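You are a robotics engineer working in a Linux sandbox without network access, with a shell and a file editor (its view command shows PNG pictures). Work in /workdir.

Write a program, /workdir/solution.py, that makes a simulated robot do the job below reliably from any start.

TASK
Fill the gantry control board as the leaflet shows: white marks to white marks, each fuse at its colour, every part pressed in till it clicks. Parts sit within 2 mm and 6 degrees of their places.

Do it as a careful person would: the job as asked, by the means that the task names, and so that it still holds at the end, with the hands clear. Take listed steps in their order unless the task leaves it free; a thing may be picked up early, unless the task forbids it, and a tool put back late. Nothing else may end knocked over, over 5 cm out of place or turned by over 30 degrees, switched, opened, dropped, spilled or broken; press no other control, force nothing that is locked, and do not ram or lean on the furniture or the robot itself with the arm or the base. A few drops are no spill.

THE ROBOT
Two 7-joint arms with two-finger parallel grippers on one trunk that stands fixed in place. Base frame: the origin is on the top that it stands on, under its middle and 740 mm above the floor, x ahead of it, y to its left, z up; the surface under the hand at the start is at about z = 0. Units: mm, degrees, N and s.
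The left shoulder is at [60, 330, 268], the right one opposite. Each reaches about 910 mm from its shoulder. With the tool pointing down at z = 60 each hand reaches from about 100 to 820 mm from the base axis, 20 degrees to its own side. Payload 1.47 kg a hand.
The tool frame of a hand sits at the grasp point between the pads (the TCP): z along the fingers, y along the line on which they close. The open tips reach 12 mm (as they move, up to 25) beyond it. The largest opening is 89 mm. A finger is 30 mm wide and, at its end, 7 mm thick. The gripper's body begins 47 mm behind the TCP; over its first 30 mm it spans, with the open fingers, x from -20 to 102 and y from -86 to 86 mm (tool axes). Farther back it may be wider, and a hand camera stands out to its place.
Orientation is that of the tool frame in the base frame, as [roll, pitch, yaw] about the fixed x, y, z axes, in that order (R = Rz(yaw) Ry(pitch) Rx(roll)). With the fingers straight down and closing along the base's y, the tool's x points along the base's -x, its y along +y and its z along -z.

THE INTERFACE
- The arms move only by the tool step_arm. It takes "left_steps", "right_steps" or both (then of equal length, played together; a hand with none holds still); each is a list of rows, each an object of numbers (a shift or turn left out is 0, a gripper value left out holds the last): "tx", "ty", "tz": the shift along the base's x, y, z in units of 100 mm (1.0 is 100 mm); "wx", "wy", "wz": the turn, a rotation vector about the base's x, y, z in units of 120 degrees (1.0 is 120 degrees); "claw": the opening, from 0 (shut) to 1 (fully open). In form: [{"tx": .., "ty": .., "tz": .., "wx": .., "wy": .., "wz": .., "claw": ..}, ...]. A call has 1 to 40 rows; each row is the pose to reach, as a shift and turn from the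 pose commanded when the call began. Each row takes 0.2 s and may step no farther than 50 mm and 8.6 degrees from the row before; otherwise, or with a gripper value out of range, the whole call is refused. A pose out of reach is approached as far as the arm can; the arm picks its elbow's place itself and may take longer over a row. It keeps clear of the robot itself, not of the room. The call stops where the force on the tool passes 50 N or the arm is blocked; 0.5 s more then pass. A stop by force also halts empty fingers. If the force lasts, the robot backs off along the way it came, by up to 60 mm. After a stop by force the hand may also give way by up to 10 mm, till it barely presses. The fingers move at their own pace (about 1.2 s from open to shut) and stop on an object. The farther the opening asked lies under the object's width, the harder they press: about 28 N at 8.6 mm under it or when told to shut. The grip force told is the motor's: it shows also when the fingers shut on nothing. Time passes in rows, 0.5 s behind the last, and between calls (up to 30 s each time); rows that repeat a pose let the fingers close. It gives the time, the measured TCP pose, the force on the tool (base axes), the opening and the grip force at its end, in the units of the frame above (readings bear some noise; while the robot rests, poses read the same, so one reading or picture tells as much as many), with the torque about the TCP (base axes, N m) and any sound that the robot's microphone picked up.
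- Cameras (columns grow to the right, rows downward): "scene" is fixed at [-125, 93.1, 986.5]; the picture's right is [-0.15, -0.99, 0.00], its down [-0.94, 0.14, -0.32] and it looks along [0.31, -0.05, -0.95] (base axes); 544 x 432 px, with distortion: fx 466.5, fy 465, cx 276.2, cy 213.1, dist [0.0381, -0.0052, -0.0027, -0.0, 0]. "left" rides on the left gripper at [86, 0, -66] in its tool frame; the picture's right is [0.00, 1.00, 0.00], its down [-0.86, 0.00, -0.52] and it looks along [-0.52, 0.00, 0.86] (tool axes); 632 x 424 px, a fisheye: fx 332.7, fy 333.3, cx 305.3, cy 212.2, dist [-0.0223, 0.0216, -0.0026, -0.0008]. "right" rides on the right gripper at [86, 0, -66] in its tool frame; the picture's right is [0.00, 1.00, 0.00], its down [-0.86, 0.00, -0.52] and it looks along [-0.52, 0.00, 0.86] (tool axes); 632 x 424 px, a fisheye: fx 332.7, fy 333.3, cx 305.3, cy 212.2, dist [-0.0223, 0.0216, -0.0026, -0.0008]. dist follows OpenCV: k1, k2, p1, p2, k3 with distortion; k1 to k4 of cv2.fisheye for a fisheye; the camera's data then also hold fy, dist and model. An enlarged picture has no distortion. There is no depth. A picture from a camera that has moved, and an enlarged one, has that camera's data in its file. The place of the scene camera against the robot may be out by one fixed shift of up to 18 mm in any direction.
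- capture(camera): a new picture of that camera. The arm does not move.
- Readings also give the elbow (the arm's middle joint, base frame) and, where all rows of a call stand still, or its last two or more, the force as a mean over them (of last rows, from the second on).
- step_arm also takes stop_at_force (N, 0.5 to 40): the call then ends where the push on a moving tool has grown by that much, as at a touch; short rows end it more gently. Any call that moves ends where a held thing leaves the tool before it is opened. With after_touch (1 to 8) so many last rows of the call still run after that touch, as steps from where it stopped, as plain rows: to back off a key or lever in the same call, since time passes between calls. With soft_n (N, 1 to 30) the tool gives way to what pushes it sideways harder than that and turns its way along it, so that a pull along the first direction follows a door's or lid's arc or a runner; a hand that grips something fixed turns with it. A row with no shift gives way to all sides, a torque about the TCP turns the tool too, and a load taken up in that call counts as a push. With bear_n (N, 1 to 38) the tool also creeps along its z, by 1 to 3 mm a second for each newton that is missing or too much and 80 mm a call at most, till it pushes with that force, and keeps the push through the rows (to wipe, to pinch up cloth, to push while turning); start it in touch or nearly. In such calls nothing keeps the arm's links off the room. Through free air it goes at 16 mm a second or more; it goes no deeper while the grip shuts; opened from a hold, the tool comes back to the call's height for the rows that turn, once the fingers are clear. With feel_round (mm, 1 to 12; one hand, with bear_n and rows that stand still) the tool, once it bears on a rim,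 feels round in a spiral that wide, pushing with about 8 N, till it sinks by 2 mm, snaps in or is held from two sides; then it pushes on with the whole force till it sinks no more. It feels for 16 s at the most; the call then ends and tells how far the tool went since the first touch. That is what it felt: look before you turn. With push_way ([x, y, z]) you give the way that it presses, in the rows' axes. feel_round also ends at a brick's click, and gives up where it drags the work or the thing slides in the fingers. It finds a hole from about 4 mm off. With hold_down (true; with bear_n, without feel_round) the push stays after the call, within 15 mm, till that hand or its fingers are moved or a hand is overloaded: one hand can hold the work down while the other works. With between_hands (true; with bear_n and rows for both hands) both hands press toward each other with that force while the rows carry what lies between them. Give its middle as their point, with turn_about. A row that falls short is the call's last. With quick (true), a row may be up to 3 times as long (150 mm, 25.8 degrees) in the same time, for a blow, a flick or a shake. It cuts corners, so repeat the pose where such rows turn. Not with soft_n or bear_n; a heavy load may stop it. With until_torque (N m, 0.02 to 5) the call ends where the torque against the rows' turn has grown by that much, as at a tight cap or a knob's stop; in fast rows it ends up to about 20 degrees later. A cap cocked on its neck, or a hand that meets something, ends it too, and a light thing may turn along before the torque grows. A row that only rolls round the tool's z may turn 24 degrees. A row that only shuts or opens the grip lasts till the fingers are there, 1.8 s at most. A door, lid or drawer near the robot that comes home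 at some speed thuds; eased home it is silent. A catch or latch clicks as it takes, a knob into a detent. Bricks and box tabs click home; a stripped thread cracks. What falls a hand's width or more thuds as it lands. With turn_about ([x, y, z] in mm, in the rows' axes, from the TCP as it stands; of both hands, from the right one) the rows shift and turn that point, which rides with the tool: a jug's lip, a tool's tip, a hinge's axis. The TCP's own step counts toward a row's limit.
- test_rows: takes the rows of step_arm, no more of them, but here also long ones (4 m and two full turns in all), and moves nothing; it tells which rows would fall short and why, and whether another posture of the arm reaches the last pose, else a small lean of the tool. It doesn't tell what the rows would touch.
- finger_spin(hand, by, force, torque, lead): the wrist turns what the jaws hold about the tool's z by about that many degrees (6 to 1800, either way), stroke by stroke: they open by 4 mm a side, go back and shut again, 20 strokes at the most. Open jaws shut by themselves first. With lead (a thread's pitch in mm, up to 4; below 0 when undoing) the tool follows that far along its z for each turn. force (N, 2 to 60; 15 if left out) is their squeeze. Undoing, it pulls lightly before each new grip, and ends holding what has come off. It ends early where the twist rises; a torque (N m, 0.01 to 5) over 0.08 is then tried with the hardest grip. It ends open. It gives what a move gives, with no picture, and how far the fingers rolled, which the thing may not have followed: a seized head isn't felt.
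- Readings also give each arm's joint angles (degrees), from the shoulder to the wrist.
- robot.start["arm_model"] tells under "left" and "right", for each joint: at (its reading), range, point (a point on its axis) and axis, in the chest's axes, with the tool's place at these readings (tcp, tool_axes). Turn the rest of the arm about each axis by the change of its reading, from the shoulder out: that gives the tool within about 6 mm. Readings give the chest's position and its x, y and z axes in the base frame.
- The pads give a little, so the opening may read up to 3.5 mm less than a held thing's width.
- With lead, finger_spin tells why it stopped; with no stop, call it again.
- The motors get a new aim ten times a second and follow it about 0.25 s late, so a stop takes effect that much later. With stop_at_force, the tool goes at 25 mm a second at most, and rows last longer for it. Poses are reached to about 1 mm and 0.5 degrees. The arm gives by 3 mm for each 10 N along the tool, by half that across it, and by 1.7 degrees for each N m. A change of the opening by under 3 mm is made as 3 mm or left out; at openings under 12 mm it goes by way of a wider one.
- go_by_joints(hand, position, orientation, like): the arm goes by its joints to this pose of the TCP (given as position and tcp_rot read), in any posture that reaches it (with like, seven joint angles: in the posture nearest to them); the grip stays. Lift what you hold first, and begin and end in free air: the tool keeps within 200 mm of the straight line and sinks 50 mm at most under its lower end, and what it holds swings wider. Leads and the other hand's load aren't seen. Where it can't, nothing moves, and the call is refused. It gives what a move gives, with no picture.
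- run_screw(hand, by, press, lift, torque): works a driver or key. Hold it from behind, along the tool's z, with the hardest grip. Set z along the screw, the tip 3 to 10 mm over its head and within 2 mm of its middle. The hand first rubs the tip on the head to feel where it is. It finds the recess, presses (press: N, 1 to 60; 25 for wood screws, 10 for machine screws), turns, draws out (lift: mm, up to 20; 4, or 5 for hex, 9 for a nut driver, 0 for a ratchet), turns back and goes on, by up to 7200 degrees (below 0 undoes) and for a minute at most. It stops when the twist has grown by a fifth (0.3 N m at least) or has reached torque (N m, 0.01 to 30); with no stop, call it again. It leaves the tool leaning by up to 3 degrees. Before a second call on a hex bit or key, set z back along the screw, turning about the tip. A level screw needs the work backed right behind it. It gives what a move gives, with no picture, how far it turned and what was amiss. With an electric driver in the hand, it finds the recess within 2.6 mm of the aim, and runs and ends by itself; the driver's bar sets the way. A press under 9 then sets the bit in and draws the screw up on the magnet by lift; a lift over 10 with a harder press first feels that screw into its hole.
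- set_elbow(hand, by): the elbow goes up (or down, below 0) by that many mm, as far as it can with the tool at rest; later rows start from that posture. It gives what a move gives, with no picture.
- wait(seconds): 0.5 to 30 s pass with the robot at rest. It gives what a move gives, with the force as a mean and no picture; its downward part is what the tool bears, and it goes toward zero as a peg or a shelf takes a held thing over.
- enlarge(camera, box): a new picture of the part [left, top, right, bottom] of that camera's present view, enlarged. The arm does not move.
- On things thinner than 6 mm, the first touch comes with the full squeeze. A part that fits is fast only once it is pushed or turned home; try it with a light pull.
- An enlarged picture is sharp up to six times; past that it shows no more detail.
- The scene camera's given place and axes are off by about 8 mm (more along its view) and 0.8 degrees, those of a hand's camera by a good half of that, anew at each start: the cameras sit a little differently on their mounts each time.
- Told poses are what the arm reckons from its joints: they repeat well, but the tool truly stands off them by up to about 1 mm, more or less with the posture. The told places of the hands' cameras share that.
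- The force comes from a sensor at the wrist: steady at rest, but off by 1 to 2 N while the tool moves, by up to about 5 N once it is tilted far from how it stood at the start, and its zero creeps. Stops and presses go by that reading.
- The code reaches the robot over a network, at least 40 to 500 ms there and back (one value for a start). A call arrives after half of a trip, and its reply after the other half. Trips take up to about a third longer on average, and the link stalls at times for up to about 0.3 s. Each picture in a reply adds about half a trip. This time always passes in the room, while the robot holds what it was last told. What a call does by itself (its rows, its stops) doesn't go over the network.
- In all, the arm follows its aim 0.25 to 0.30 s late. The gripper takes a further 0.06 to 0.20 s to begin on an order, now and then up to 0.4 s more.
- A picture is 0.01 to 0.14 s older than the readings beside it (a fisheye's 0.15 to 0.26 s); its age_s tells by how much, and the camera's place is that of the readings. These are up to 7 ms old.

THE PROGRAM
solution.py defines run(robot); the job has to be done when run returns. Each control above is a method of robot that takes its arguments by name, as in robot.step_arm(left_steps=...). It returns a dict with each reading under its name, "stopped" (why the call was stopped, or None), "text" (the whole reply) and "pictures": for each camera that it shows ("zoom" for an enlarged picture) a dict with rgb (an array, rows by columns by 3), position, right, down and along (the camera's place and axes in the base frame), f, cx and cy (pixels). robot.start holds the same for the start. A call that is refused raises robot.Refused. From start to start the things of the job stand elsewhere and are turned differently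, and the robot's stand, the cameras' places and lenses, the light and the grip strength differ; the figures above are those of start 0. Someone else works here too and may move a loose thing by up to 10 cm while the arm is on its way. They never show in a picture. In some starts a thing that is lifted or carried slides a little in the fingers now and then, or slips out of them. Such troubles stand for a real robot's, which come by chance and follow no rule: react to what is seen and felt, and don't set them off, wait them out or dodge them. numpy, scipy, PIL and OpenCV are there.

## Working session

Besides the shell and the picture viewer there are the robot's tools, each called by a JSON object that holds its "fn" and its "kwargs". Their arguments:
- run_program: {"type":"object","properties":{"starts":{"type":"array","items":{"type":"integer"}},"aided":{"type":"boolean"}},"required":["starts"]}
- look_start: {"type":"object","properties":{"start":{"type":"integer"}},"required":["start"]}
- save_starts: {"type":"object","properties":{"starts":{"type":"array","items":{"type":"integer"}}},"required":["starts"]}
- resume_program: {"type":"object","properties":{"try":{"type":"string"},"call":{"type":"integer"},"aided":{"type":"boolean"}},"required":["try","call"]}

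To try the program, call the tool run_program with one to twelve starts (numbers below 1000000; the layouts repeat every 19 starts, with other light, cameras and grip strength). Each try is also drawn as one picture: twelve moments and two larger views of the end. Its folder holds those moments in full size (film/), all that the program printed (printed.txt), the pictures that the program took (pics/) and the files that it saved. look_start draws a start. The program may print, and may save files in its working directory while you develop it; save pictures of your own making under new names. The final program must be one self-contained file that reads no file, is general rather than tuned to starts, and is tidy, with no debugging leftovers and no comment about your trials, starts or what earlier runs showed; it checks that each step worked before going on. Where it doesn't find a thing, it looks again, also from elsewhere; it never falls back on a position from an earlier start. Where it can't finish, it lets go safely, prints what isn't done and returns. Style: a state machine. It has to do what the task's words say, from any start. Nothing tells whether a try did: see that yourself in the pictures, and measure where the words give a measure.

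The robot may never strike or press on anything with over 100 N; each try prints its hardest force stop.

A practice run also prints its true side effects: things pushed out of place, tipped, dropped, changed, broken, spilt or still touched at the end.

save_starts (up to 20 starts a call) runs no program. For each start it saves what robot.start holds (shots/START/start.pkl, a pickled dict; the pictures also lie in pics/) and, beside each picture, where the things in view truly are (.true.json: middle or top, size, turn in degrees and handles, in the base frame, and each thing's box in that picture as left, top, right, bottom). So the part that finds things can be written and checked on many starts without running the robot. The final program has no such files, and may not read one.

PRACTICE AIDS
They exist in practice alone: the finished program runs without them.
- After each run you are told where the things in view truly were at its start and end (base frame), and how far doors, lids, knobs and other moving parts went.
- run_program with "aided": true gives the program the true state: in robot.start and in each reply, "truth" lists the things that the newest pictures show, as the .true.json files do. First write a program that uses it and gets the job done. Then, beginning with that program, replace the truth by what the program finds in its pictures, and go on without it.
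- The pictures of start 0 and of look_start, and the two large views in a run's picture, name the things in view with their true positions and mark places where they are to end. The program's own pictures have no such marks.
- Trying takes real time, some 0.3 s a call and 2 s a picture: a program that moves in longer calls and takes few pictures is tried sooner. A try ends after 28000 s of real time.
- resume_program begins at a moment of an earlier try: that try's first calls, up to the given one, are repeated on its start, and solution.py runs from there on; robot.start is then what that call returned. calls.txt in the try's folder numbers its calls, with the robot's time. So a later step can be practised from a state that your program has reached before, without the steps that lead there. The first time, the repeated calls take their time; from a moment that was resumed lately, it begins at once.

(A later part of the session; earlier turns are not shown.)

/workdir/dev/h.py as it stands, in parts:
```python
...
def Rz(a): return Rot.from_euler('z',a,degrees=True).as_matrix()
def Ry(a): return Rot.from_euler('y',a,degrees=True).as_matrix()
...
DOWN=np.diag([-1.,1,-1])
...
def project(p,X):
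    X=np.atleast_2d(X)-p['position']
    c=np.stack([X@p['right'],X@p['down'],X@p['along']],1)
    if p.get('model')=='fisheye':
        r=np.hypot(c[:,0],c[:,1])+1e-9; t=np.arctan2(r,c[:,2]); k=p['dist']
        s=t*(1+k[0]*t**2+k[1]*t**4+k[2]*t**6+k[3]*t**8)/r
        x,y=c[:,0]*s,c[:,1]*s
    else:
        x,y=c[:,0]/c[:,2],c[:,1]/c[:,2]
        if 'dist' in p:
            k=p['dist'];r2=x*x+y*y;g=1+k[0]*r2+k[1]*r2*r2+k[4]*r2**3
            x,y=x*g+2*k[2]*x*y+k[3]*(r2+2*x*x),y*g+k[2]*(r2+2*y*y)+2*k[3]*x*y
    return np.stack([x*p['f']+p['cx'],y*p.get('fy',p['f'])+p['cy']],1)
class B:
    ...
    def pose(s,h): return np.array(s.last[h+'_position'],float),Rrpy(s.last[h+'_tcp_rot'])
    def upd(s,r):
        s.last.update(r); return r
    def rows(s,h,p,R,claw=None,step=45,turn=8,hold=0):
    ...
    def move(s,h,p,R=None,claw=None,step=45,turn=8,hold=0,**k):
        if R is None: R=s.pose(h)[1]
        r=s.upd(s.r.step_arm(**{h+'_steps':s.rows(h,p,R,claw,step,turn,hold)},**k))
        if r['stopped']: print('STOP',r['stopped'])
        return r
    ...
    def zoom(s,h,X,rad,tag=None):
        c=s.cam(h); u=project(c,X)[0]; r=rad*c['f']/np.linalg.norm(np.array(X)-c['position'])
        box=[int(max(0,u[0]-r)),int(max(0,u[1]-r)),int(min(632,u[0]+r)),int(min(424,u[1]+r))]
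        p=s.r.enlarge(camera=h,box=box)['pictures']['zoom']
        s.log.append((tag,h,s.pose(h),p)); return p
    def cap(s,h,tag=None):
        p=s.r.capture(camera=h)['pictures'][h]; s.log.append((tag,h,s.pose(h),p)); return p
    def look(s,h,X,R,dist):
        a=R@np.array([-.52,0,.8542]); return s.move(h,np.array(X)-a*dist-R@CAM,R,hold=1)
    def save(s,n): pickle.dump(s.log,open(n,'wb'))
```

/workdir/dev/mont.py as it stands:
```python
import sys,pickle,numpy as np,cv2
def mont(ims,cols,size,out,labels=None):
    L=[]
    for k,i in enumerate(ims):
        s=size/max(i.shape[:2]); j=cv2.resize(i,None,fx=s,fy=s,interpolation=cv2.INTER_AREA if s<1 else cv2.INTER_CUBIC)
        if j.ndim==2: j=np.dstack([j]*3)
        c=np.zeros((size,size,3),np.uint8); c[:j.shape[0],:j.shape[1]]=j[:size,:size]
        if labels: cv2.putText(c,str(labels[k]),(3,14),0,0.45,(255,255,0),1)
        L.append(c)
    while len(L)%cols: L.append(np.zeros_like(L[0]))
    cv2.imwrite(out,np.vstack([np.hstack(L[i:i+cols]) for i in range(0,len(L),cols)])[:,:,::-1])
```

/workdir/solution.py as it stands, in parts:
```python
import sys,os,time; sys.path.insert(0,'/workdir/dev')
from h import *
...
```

View /workdir/viz/a.png

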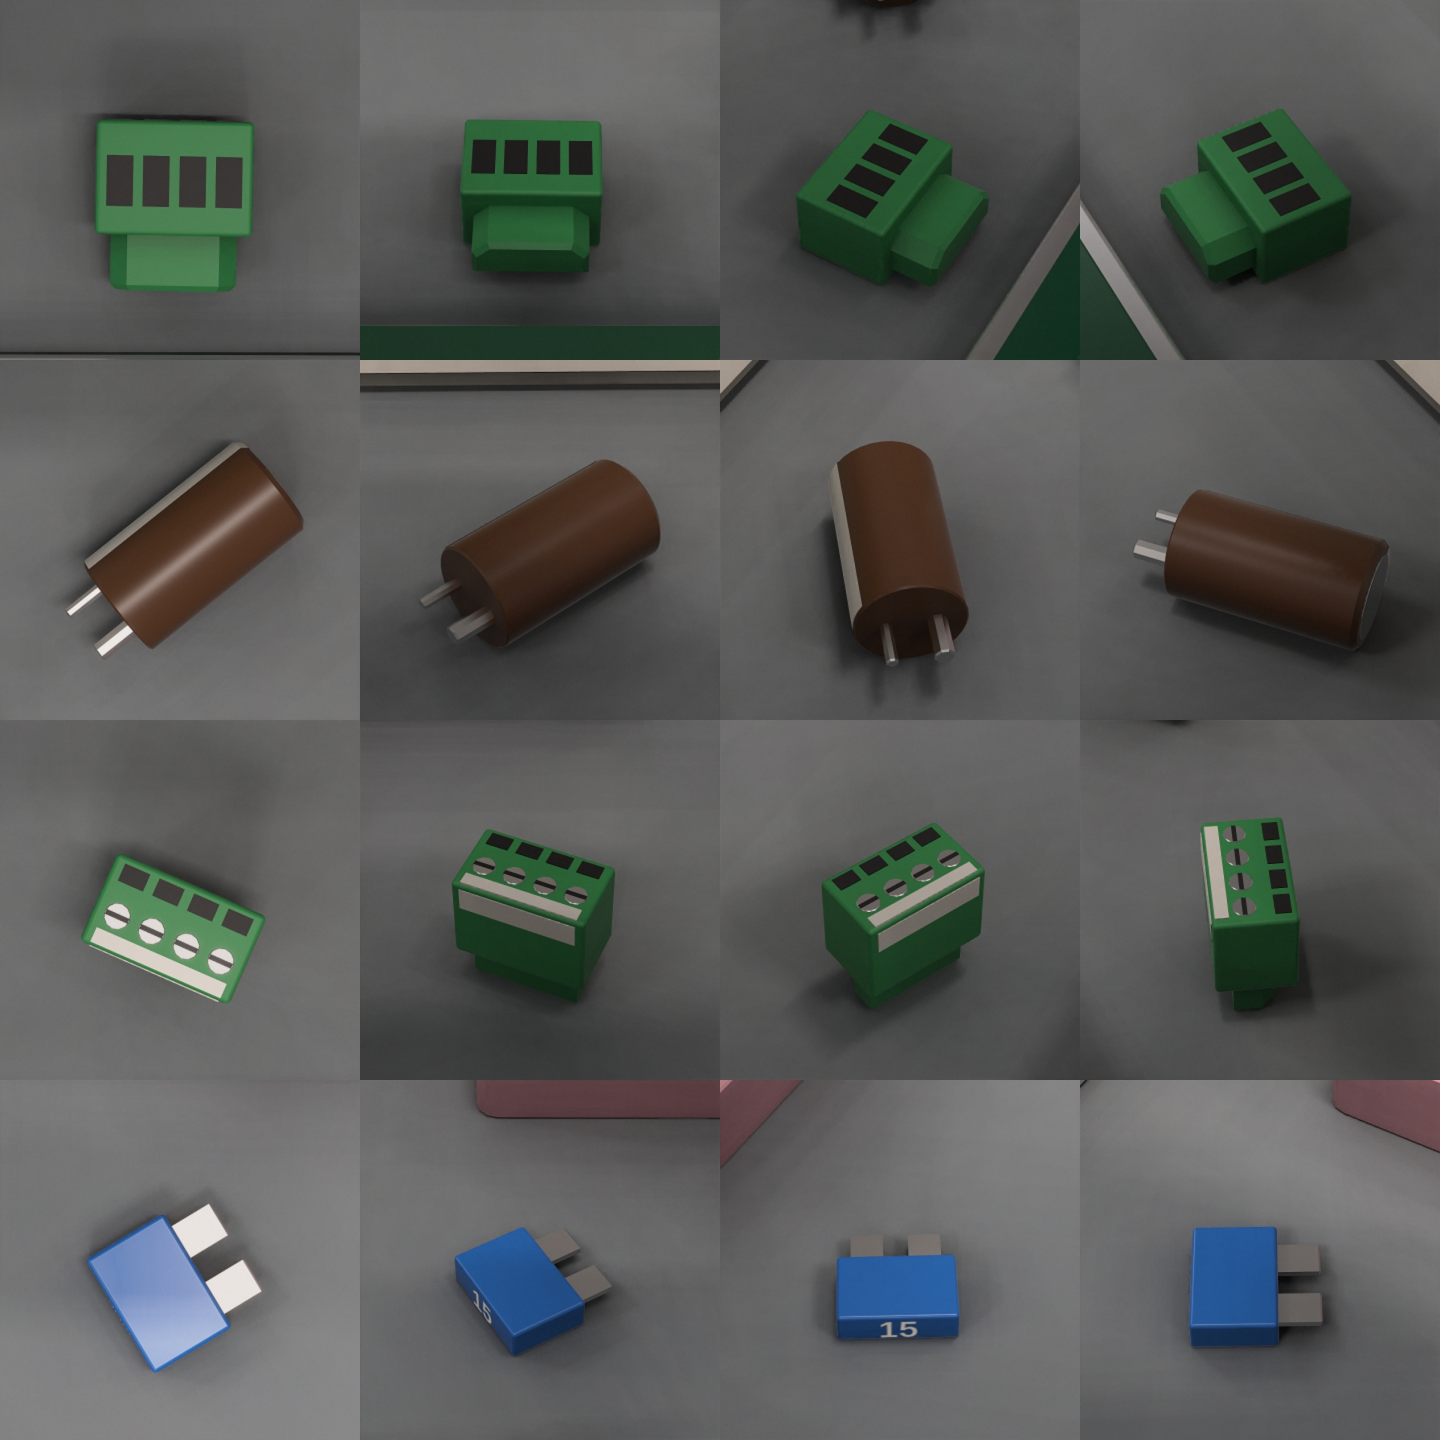

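View /workdir/viz/b.png

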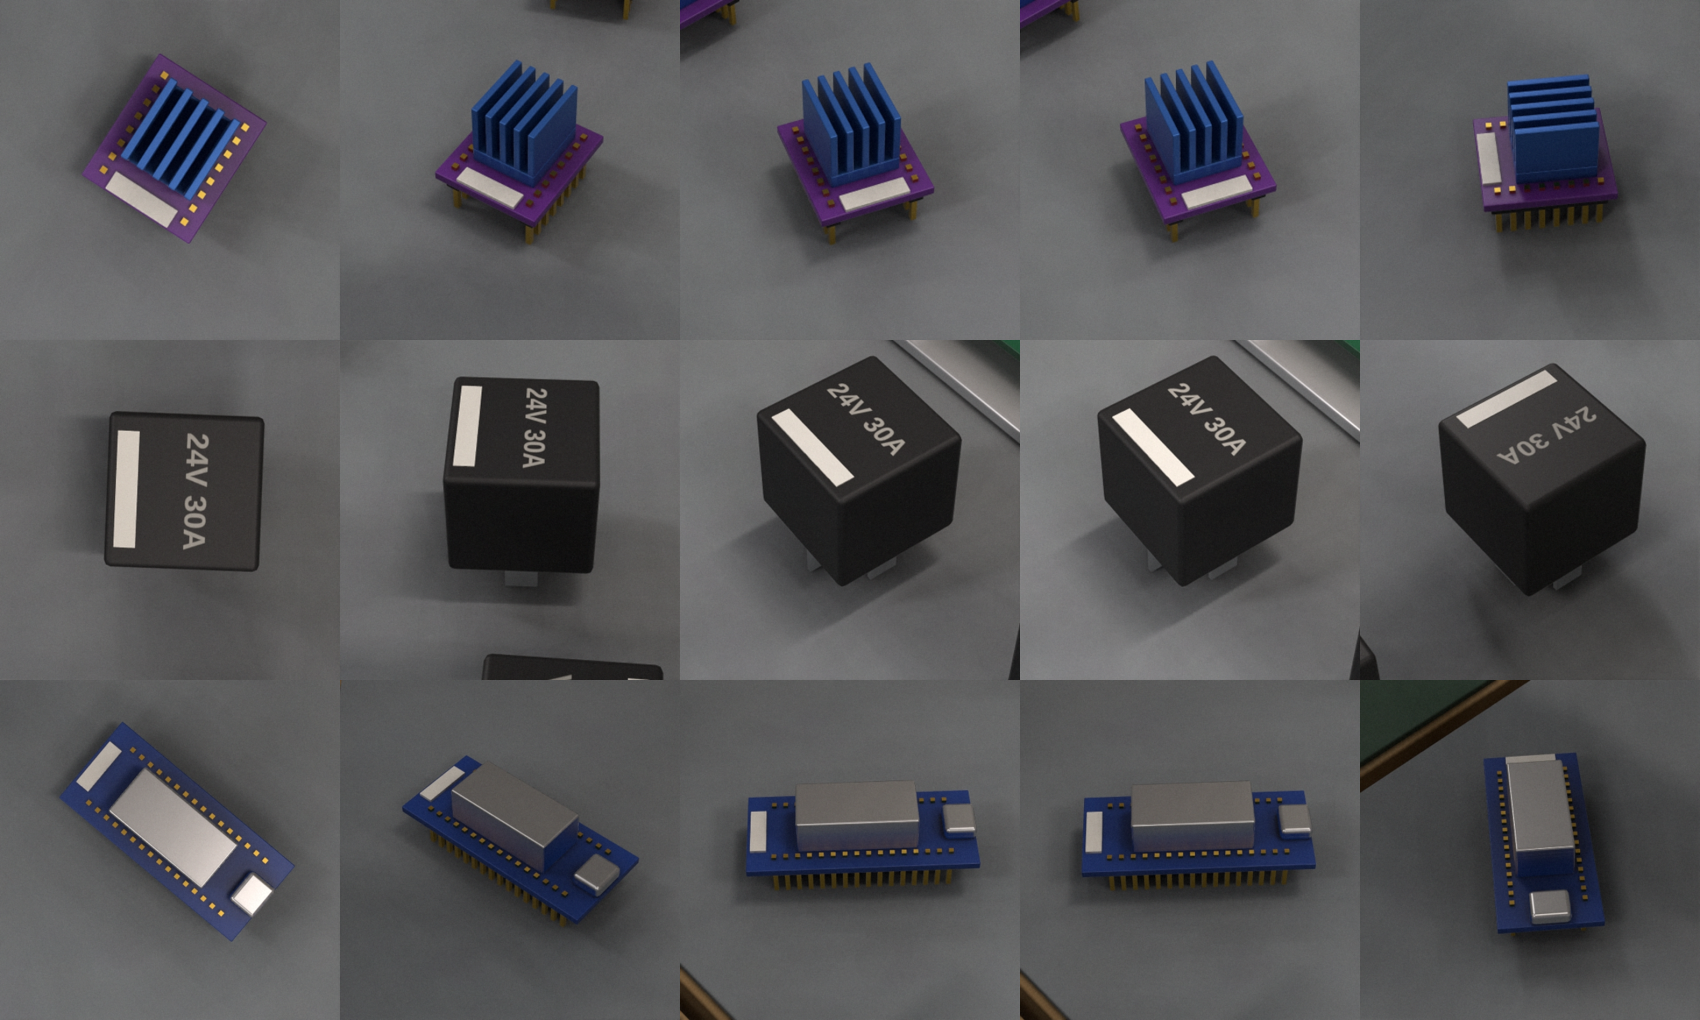

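View /workdir/viz/c.png

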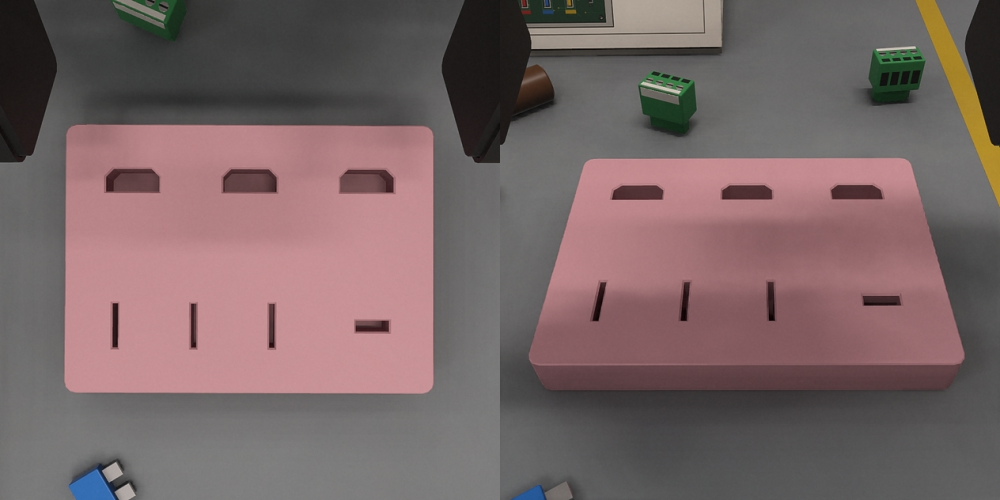

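```bash
cd /workdir; cat > dev/ba0.py <<'E'
import sys; sys.path.insert(0,'/workdir/dev')
from h import *
from scipy.optimize import least_squares
L=[l for l in pickle.load(open('runs/005_start4/log.pkl','rb')) if l[0]=='board']
sift=cv2.SIFT_create(); F=[sift.detectAndCompute(cv2.cvtColor(l[3]['rgb'],cv2.COLOR_RGB2GRAY),None) for l in L]
def cam(l,x):
    p=l[3]; R=np.stack([p['right'],p['down'],p['along']],1); U,_,V=np.linalg.svd(R); R=U@V
    return p['position']+R@x[:3], R@Rot.from_rotvec(x[3:6],degrees=True).as_matrix()
def onplane(l,u,x,z):
    p=l[3]; c,R=cam(l,x); d=np.c_[(u[:,0]-p['cx'])/p['f'],(u[:,1]-p['cy'])/p['f'],np.ones(len(u))]@R.T
    return c+d*((z-c[2])/d[:,2])[:,None]
M=[]
for i in range(len(L)):
    for j in range(i+1,len(L)):
        if i//4==j//4: continue
        m=[a for a,b in cv2.BFMatcher().knnMatch(F[i][1],F[j][1],k=2) if a.distance<.7*b.distance]
        if len(m)<12: continue
        u=np.array([F[i][0][a.queryIdx].pt for a in m]);v=np.array([F[j][0][a.trainIdx].pt for a in m])
        H,ok=cv2.findHomography(u,v,cv2.RANSAC,1.5); ok=ok.ravel()>0
        if ok.sum()>15 and np.median(np.linalg.norm(onplane(L[i],u[ok],np.zeros(6),12)-onplane(L[j],v[ok],np.zeros(6),12),axis=1))<20: M.append((i,j,u[ok],v[ok]))
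def res(x): return np.concatenate([(onplane(L[i],u,x,x[6])-onplane(L[j],v,x,x[6]))[:,:2].ravel() for i,j,u,v in M])
r=least_squares(res,[0,0,0,0,0,0,12.],loss='soft_l1',f_scale=.3); print(len(M),r.x.round(2),np.median(abs(r.fun)))
x=r.x
S=6; gx,gy=np.meshgrid(np.arange(390,195,-1/S),np.arange(200,-100,-1/S),indexing='ij')
P=np.c_[gx.ravel(),gy.ravel(),np.full(gx.size,x[6])]
st=[]
for l in L[:4]+L[20:24]+L[12:16]:
    c,R=cam(l,x);q=(P-c)@R;p=l[3]
    u=(q[:,0]/q[:,2]*p['f']+p['cx']).reshape(gx.shape).astype('f4');v=(q[:,1]/q[:,2]*p['f']+p['cy']).reshape(gx.shape).astype('f4')
    st.append(cv2.remap(p['rgb'],u,v,cv2.INTER_LINEAR))
o=np.zeros_like(st[0])
for s in st[8:12]+st[:4]: o[s.min(2)>8]=s[s.min(2)>8]
o=np.clip(o*1.5,0,255).astype('u1')
for a in range(200,400,20): cv2.line(o,(0,(390-a)*S),(25,(390-a)*S),(255,255,0));cv2.putText(o,str(a),(27,(390-a)*S+4),0,.5,(255,255,0))
for a in range(-100,200,20): cv2.line(o,((200-a)*S,0),((200-a)*S,25),(255,255,0));cv2.putText(o,str(a),((200-a)*S-12,40),0,.5,(255,255,0))
cv2.imwrite('viz/a.png',o[:,:,::-1])
E
python3 dev/ba0.py
```

```text
131 [-0.68  3.09 -0.87 -0.46  0.09 -0.17 12.48] 0.14943449480263737
```

View /workdir/viz/a.png

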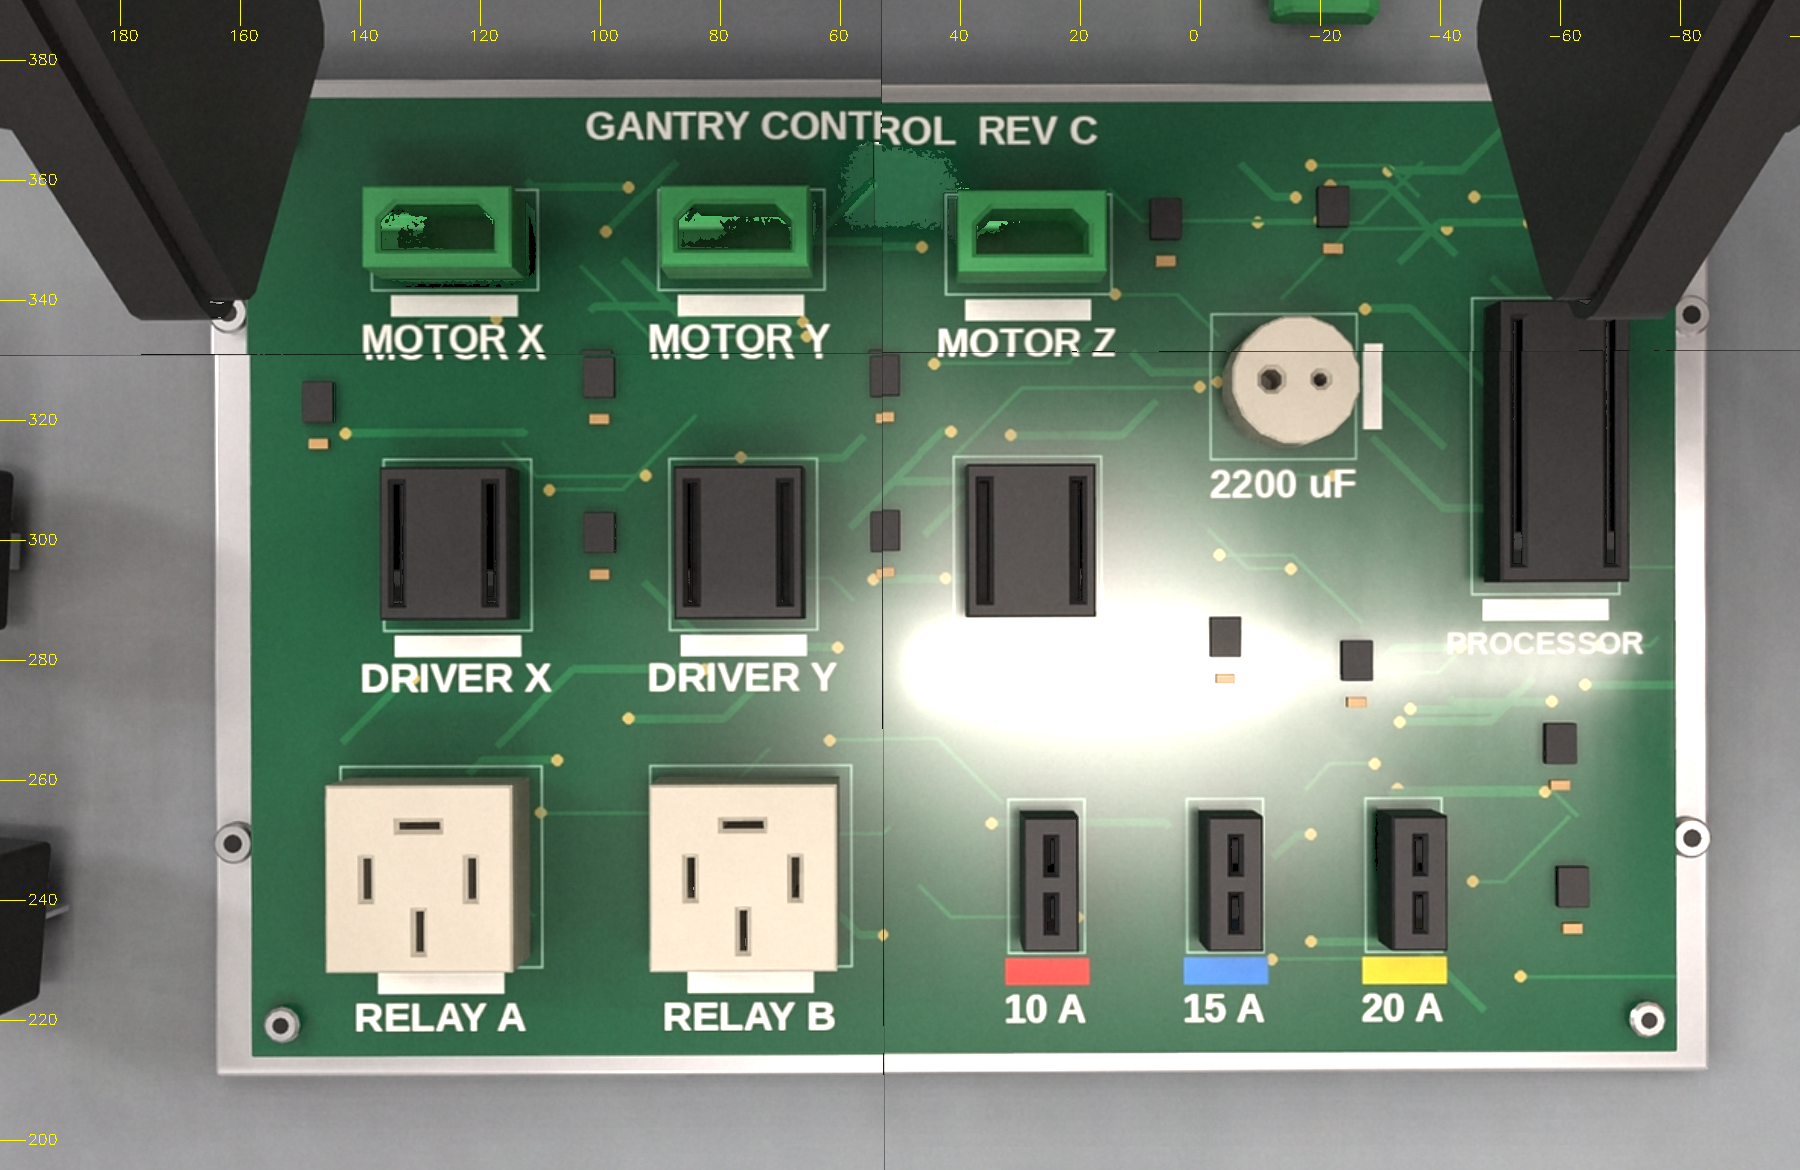

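```bash
cd /workdir; cat > solution.py <<'E'
import sys,os,time; sys.path.insert(0,'/workdir/dev')
from h import *
def run(robot):
    b=B(robot); t0=time.time()
    b.move('left',[350,450,350],DOWN)
    b.move('right',[380,-60,330],DOWN)
    b.move('right',[330,-60,230],DOWN)
    # left camera looks level along -y
    RL=Rz(-90)@DOWN@Ry(-59)
    b.move('left',[330,350,330],Rz(-90)@DOWN@Ry(-20))
    b.look('left',[330,-60,260],RL,330); b.move('left',*b.pose('left'),hold=3)
    print(b.last['text'])
    for yaw,claws in ((0,(1,.25)),(90,(1,.5,.25,0))):
        for c in claws:
            b.move('right',[330,-60,230],Rz(yaw)@DOWN,claw=c,hold=8)
            print(yaw,c,b.last['right_gripper_width'],b.last['right_position'],b.last['right_grip_force'])
            b.zoom('left',[330,-60,290],115,'g')
            if c==.25: b.zoom('left',[330,-60,225],35,'tip'); b.cap('right','own')
    b.move('left',[330,350,330],Rz(-90)@DOWN@Ry(-20))
    b.move('right',[200,-210,60],DOWN)
    for c in (0,.1,.25,.4,.6,1):
        b.move('right',[200,-210,35],DOWN,claw=c,hold=8)
        r=b.move('right',[200,-210,5],DOWN,step=1.5,stop_at_force=3)
        print(c,r['right_gripper_width'],r['right_position'],r['right_ft_force'],r['time'])
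    print(r['text'])
    b.move('right',[200,-210,100],DOWN)
    print(time.time()-t0)
    b.save('log.pkl')
E
```

```text
(no output)
```

{"fn": "run_program", "kwargs": {"starts": [4], "aided": true}}

```text
start 4: the program ran to its end; ended at 63 s after 37 calls; force stops 0; side effects: none; picture: runs/006_start4/film.png
truly, at the start (base frame, mm): purple stepper driver middle [368.0, 275.0, 12.0], turned -123.0 degrees; green terminal block middle [449.0, -266.0, 12.0], turned 97.0 degrees; purple stepper driver middle [424.0, 258.0, 12.0], turned 77.0 degrees; green terminal block middle [403.0, -23.0, 7.0], turned 89.0 degrees; purple stepper driver middle [167.0, 234.0, 12.0], turned 119.0 degrees; green terminal block middle [426.0, -159.0, 12.0], turned -113.0 degrees; red fuse middle [132.0, 13.0, 3.0], turned 177.0 degrees; blue fuse middle [246.0, -140.0, 3.0], turned 121.0 degrees; yellow fuse middle [153.0, -71.0, 3.0], turned -120.0 degrees; black relay middle [301.0, 215.0, 18.0], turned 177.0 degrees; black relay middle [239.0, 209.0, 18.0], turned -5.0 degrees; blue processor module middle [483.0, 329.0, 10.0], turned 140.0 degrees; brown capacitor middle [438.0, -80.0, 9.0], turned 39.0 degrees; control board leaflet middle [577.0, 33.0, 133.0], turned -90.0 degrees; pink parts holder middle [335.0, -195.0, 8.0], turned -90.0 degrees; dark output flange middle [302.0, 550.0, 26.0], turned -80.0 degrees
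truly, at the end (base frame, mm): purple stepper driver middle [368.0, 275.0, 12.0], turned -123.0 degrees; green terminal block middle [449.0, -266.0, 12.0], turned 97.0 degrees; purple stepper driver middle [424.0, 258.0, 12.0], turned 77.0 degrees; green terminal block middle [403.0, -23.0, 7.0], turned 89.0 degrees; purple stepper driver middle [167.0, 234.0, 12.0], turned 119.0 degrees; green terminal block middle [426.0, -159.0, 12.0], turned -113.0 degrees; red fuse middle [132.0, 13.0, 3.0], turned 177.0 degrees; blue fuse middle [246.0, -140.0, 3.0], turned 121.0 degrees; yellow fuse middle [153.0, -71.0, 3.0], turned -120.0 degrees; black relay middle [301.0, 215.0, 18.0], turned 177.0 degrees; black relay middle [239.0, 209.0, 18.0], turned -5.0 degrees; blue processor module middle [483.0, 329.0, 10.0], turned 140.0 degrees; brown capacitor middle [438.0, -80.0, 9.0], turned 39.0 degrees; pink parts holder middle [335.0, -195.0, 8.0], turned -90.0 degrees; green puzzle piece middle [245.0, -368.0, 16.0], turned -8.0 degrees; white puzzle piece middle [380.0, -368.0, 16.0], turned 96.0 degrees
[0.0, 0.0, 1.0]]
0 1 88.8 [330.4, -60.0, 229.6] 0.1
0 0.25 22.6 [329.6, -60.1, 230.4] 0.1
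90 1 88.8 [330.1, -60.2, 230.0] 0.0
90 0.5 44.8 [330.1, -59.6, 229.9] 0.1
90 0.25 21.5 [330.1, -59.7, 229.9] 0.0
90 0 0.0 [330.1, -59.7, 229.9] 23.4
STOP stopped in row 10 (right hand): the force on the tool changed by as much as was asked; the commanded pose now lies on the row's line, as far along as the tool got
0 0.0 [200.5, -209.9, 24.2] [0.3, 0.3, 0.7] 36.0
STOP stopped in row 9 (right hand): the force on the tool changed by as much as was asked; the commanded pose now lies on the row's line, as far along as the tool got
0.1 4.1 [199.9, -209.5, 24.8] [-0.1, 0.1, 0.0] 40.9
STOP stopped in row 9 (right hand): the force on the tool changed by as much as was asked; the commanded pose now lies on the row's line, as far along as the tool got
0.25 21.8 [200.2, -210.4, 25.1] [0.0, -0.1, 0.4] 45.7
STOP stopped in row 9 (right hand): the force on the tool changed by as much as was asked; the commanded pose now lies on the row's line, as far along as the tool got
0.4 35.9 [199.5, -210.2, 24.5] [0.2, 0.1, 1.2] 50.5
STOP stopped in row 11 (right hand): the force on the tool changed by as much as was asked; the commanded pose now lies on the row's line, as far along as the tool got
0.6 52.9 [200.0, -209.9, 22.3] [0.1, 0.1, 0.6] 55.5
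STOP stopped in row 17 (right hand): the force on the tool changed by as much as was asked; the commanded pose now lies on the row's line, as far along as the tool got
1 88.8 [200.3, -210.1, 12.3] [0.0, 0.1, 0.2] 61.8
time: 61.8
left_position: [330.1, 350.5, 329.9]
left_tcp_rot: [179.8, 20.2, 89.6]
left_ft_force: [0.3, -0.3, 0.1]
left_wrist_torque: [0.05, 0.03, -0.02]
left_gripper_width: 88.8
left_grip_force: 0.1
left_joint angles: [-38.7, 115.8, 174.9, 122.0, -49.7, 152.4, -175.9]
left_elbow: [286.9, 505.3, 187.8]
right_position: [200.3, -210.1, 12.3]
right_tcp_rot: [-179.9, 0.0, 179.9]
right_ft_force: [0.0, 0.1, 0.2]
right_wrist_torque: [-0.02, -0.01, 0.0]
right_gripper_width: 88.8
right_grip_force: 0.1
right_joint angles: [88.3, -68.3, -85.9, 179.0, -85.5, 68.5, -92.6]
right_elbow: [104.0, -601.9, 379.9]
right joints allow a turn about the tool's z of: [270.0, -80.0]
chest position: [-0.1, -0.0, 268.1]
chest axes: [[1.0, 0.0, 0.0], [0.0, 1.0, 0.0], [0.0, 0.0, 1.0]]
stopped in row 17 (right hand): the force on the tool changed by as much as was asked; the commanded pose now lies on the row's line, as far along as the tool got
34.103097915649414
```

```bash
cd /workdir; grep -E "force|joint a|elbow|position|rot" runs/006_start4/printed.txt | head -14; python3 - <<'E'
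import sys; sys.path.insert(0,'dev')
from mont import *
from h import *
L=pickle.load(open('runs/006_start4/log.pkl','rb'))
ims=[]
for l in L:
    if l[0]=='own': continue
    p=l[3]; S=2.2 if l[0]=='g' else 7; z0=400 if l[0]=='g' else 262
    n=500; gx,gz=np.meshgrid(330+(n/2-np.arange(n))/S,z0-np.arange(n)/S)
    y=-60
    u=project(p,np.c_[gx.ravel(),np.full(n*n,y),gz.ravel()]).reshape(n,n,2).astype('f4')
    o=cv2.remap(p['rgb'],u,None,cv2.INTER_LINEAR); o=(255*(o/255.)**.55).astype('u1')
    st=20 if l[0]=='g' else 5
    for k in range(-200,200,st):
        v=int((z0-230-k)*S); cv2.line(o,(0,v),(8,v),(255,255,0)); cv2.putText(o,str(-k),(10,v+4),0,.35,(255,255,0))
        v=int(n/2+k*S); cv2.line(o,(v,n-8),(v,n),(255,255,0)); cv2.putText(o,str(k),(v-8,n-12),0,.35,(255,255,0))
    ims.append(o)
mont([ims[i] for i in (1,2,3,5,6,7)],3,500,'viz/a.png')
E
```

```text
left_position: [330.5, 334.6, 328.5]
left_tcp_rot: [179.7, 22.8, 90.1]
left_ft_force: [0.0, 0.0, 0.2]
left_mean force: [0.1, 0.11, 0.18]
left_grip_force: 0.0
left_joint angles: [-37.5, 117.6, 175.1, 124.0, -50.9, 149.9, -175.1]
left_elbow: [288.0, 498.8, 179.0]
right_position: [330.4, -60.0, 229.6]
right_tcp_rot: [180.0, -0.1, -179.9]
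right_ft_force: [-0.1, 0.2, 0.0]
right_mean force: [-0.13, 0.22, -0.05]
right_grip_force: 0.1
right_joint angles: [14.9, -18.9, 27.4, 133.6, 9.6, 63.7, -143.3]
right_elbow: [5.2, -319.9, 559.9]
```

View /workdir/viz/a.png

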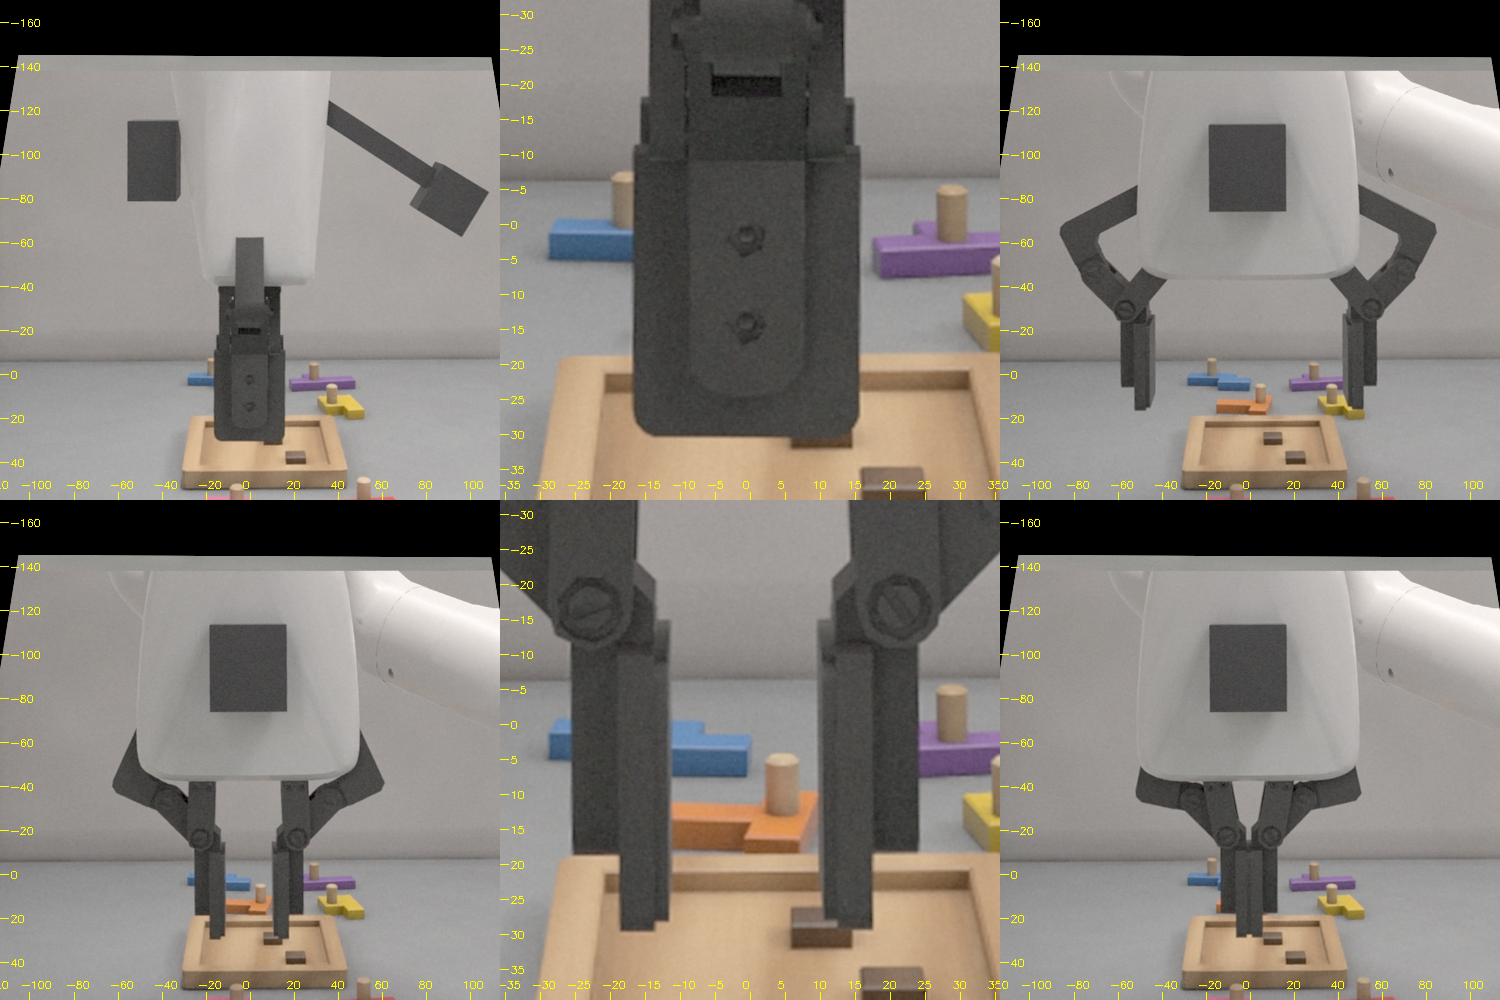

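```bash
cd /workdir; cat > dev/kin0.py <<'E'
import sys; sys.path.insert(0,'/workdir/dev')
from h import *
from scipy.optimize import least_squares
class Kin:
    def __init__(s,start,h):
        m=start['arm_model'][h]; c=np.array(start['chest position']); s.h=h
        s.at=np.array(m['at']); s.rng=np.array(m['range']); s.pt=np.array(m['point'])+c; s.ax=np.array(m['axis']); s.ax/=np.linalg.norm(s.ax,axis=1)[:,None]
        s.p=np.array(m['tcp'])+c; s.R=np.array(m['tool_axes']).T
    def fk(s,q):
        R=np.eye(3);t=np.zeros(3);pts=[]
        for i in range(7):
            pts.append(R@s.pt[i]+t)
            Q=cv2.Rodrigues(s.ax[i]*np.radians(q[i]-s.at[i]))[0]
            t=t+R@(s.pt[i]-Q@s.pt[i]); R=R@Q
        return R@s.p+t,R@s.R,np.array(pts)
    def ik(s,p,R,q0):
        def f(q):
            a,B,pts=s.fk(q)
            return np.r_[a-p,100*cv2.Rodrigues(B@R.T)[0].ravel(),.003*(600-pts[3,2]),.001*(q-q0)]
        r=least_squares(f,q0,bounds=(s.rng[:,0],s.rng[:,1])); return r.x,np.linalg.norm(r.fun[:6])
if __name__=='__main__':
    np.set_printoptions(suppress=True,precision=1,linewidth=150)
    for st in range(19):
        d=pickle.load(open(f'shots/{st}/start.pkl','rb')); print(st,d['left_joint angles'],d['right_joint angles'])
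    for h in ('left','right'):
        k=Kin(d,h); print(k.fk(np.zeros(7))); print(k.fk([0,0,0,90,0,90,0]))
E
python3 dev/kin0.py
```

```text
0 [51.9, -31.0, -17.5, 123.6, -8.9, 86.3, -142.7] [49.9, -17.4, -11.9, 117.6, -3.8, 79.4, -140.9]
1 [-48.9, -19.5, 16.8, 131.1, 6.4, 67.9, 145.0] [32.2, 10.9, 9.9, 92.1, -1.9, 77.2, -137.6]
2 [37.6, -20.0, -16.1, 131.0, -5.9, 68.4, -155.4] [63.5, -30.0, -25.1, 122.4, -12.3, 85.4, -137.6]
3 [67.2, -26.9, -44.6, 118.4, -18.7, 82.0, -151.4] [48.7, -16.4, -11.0, 122.7, -3.2, 73.5, -141.0]
4 [-85.2, 51.9, 111.4, 110.6, -47.3, 92.9, -146.0] [8.8, 10.3, 24.1, 97.5, -4.4, 73.3, -146.2]
5 [65.5, -30.3, -37.2, 122.4, -17.9, 83.0, -145.4] [83.4, -19.6, -52.8, 125.5, -16.8, 67.5, -141.2]
6 [38.5, -15.5, -14.8, 128.6, -4.3, 66.5, -154.1] [57.0, -25.2, -20.7, 126.7, -8.9, 77.3, -139.8]
7 [61.7, -30.8, -24.5, 125.6, -12.3, 83.0, -138.1] [82.6, -23.8, -49.3, 118.7, -18.2, 77.9, -140.3]
8 [-55.9, -26.1, 30.1, 128.1, 13.3, 75.3, 148.2] [43.5, 19.4, 3.7, 86.8, -1.3, 74.0, -132.8]
9 [53.5, -27.4, -17.9, 123.9, -8.2, 82.5, -141.5] [81.5, -27.6, -48.9, 121.8, -20.9, 77.9, -139.4]
10 [-21.1, -3.5, 9.1, 114.0, 0.6, 69.4, 167.7] [37.9, -7.3, 3.5, 107.7, 0.4, 79.5, -138.7]
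11 [62.3, -26.5, -23.7, 119.6, -10.4, 85.1, -138.3] [-39.8, 40.4, 58.5, 80.7, -34.5, 77.7, -160.4]
12 [-42.8, -18.6, 15.7, 119.4, 5.0, 78.6, 151.0] [43.3, 2.1, 4.4, 101.6, -0.2, 76.4, -132.2]
13 [38.6, -17.1, -15.1, 126.8, -4.7, 69.8, -154.2] [58.3, -27.4, -21.2, 121.1, -9.6, 84.8, -139.8]
14 [44.4, -18.1, -7.9, 118.7, -2.4, 79.2, -142.5] [77.7, -36.3, -45.4, 124.2, -25.1, 83.8, -138.5]
15 [44.3, -18.0, -7.7, 117.9, -2.4, 79.9, -142.6] [74.5, -33.9, -57.6, 129.5, -29.6, 72.7, -148.4]
16 [55.8, -48.3, -32.3, 130.9, -23.5, 92.4, -148.0] [36.8, -12.2, 1.5, 119.2, 0.3, 73.0, -141.7]
17 [74.6, -47.4, -40.7, 124.4, -28.7, 94.4, -138.3] [39.0, -12.7, -0.5, 119.0, 0.0, 73.6, -141.5]
18 [-29.3, -17.0, 3.8, 130.5, 1.2, 66.5, 153.9] [29.5, 9.5, 11.2, 99.9, -1.9, 70.9, -138.9]
(array([ -41. ,  330.1, 1150.4]), array([[-1.,  0.,  0.],
       [-0., -1., -0.],
       [ 0., -0.,  1.]]), array([[  59.8,  330.1,  268.1],
       [  59.8,  330.1,  268.1],
       [  59.8,  330.1,  561.2],
       [ 112.4,  330.1,  561.1],
       [  34.8,  330. ,  903.5],
       [  34.8,  330. ,  903.5],
       [ -41.1,  330.1, 1000.6]]))
(array([530.7, 330.2, 391.8]), array([[ 1.,  0., -0.],
       [ 0., -1.,  0.],
       [-0., -0., -1.]]), array([[ 59.8, 330.1, 268.1],
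       [ 59.8, 330.1, 268.1],
       [ 59.8, 330.1, 561.2],
       [112.4, 330.1, 561.1],
       [454.8, 330.1, 638.6],
       [454.8, 330.1, 638.6],
       [530.8, 330.2, 541.6]]))
(array([ -41.3, -330. , 1150.4]), array([[-1.,  0., -0.],
       [-0., -1.,  0.],
       [-0.,  0.,  1.]]), array([[  59.8, -329.9,  268.1],
       [  59.8, -329.9,  268.1],
       [  59.8, -329.9,  561.1],
       [ 112.3, -329.9,  561.1],
       [  34.7, -329.9,  903.6],
       [  34.7, -329.9,  903.6],
       [ -41.3, -330. , 1000.6]]))
(array([ 530.8, -329.9,  391.8]), array([[ 1.,  0.,  0.],
       [ 0., -1.,  0.],
       [ 0., -0., -1.]]), array([[  59.8, -329.9,  268.1],
       [  59.8, -329.9,  268.1],
       [  59.8, -329.9,  561.1],
       [ 112.3, -329.9,  561.1],
       [ 454.8, -329.8,  638.6],
       [ 454.8, -329.8,  638.6],
       [ 530.8, -329.9,  541.6]]))
```

```bash
cd /workdir; cat > solution.py <<'E'
import sys,os,time; sys.path.insert(0,'/workdir/dev')
from h import *
from kin0 import Kin
np.set_printoptions(suppress=True,precision=1,linewidth=150)
def run(robot):
    b=B(robot); t0=time.time()
    K={h:Kin(robot.start,h) for h in ('left','right')}
    def st(h,m=''): print(m,h,b.last['time'],b.last[h+'_position'],b.last[h+'_tcp_rot'],b.last[h+'_joint angles'],b.last[h+'_elbow'],b.last[h+'_ft_force'],b.last[h+'_gripper_width'],round(time.time()-t0,1))
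    def gj(h,p,R,q0):
        q,e=K[h].ik(np.array(p,float),R,np.array(q0,float)); print('ik',q,e)
        try: b.upd(robot.go_by_joints(hand=h,position=list(map(float,p)),orientation=list(Rot.from_matrix(R).as_euler('xyz',degrees=True)),like=list(q)))
        except robot.Refused as x: print('refused',x)
        st(h,'gj')
    b.move('left',[350,400,350],DOWN); st('left')
    b.move('right',[380,-160,330],DOWN); st('right')
    # pick the blue fuse from above, camera toward the head
    R=Rz(31)@DOWN
    RA=np.array([[0,0,1],[1,0,0],[0,1,0.]]).T
    gj('right',[300,-25,200],RA,[-20,0,0,110,90,90,0]); print(b.last['text'][-400:])
    RB=Rz(-90)@DOWN
    gj('left',[300,0,320],RB,[50,0,0,110,0,90,-144])
    b.move('right',*b.pose('right'),claw=.215,hold=7)
    b.move('left',[300,-2,300],RB,claw=.215,hold=7)
    for z in (270,255,248,244,241.5):
        t=robot.test_rows(left_steps=b.rows('left',[300,-2,z],RB)); print(t['text'])
        b.move('left',[300,-2,z],RB,hold=2); st('left'); st('right')
    b.cap('left'); b.cap('right')
    b.move('left',[300,-2,300],RB,hold=1)
    RD=np.array([[0,0,-1],[-1,0,0],[0,1,0.]]).T
    b.move('left',[300,150,320],RB,hold=1); st('left')
    gj('right',[300,-25,200],RD,[-20,0,0,110,90,90,100])
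    b.move('right',[300,-100,200],Rz(90)@DOWN,hold=1); st('right')
    b.move('right',[300,-100,100],Rz(0)@DOWN,hold=1); st('right')
    b.move('right',[300,100,100],Rz(0)@DOWN,hold=1); st('right')
    b.move('right',[250,-150,100],Rz(0)@DOWN,hold=1); st('right')
    b.move('right',[250,-150,100],Rz(90)@DOWN,hold=1); st('right')
    b.move('right',[250,-150,100],Rz(179)@DOWN,hold=1); st('right')
    b.move('right',[150,-50,100],Rz(179)@DOWN,hold=1); st('right')
    b.move('right',[450,-300,100],Rz(179)@DOWN,hold=1); st('right')
    b.save('log.pkl')
E
```

```text
(no output)
```

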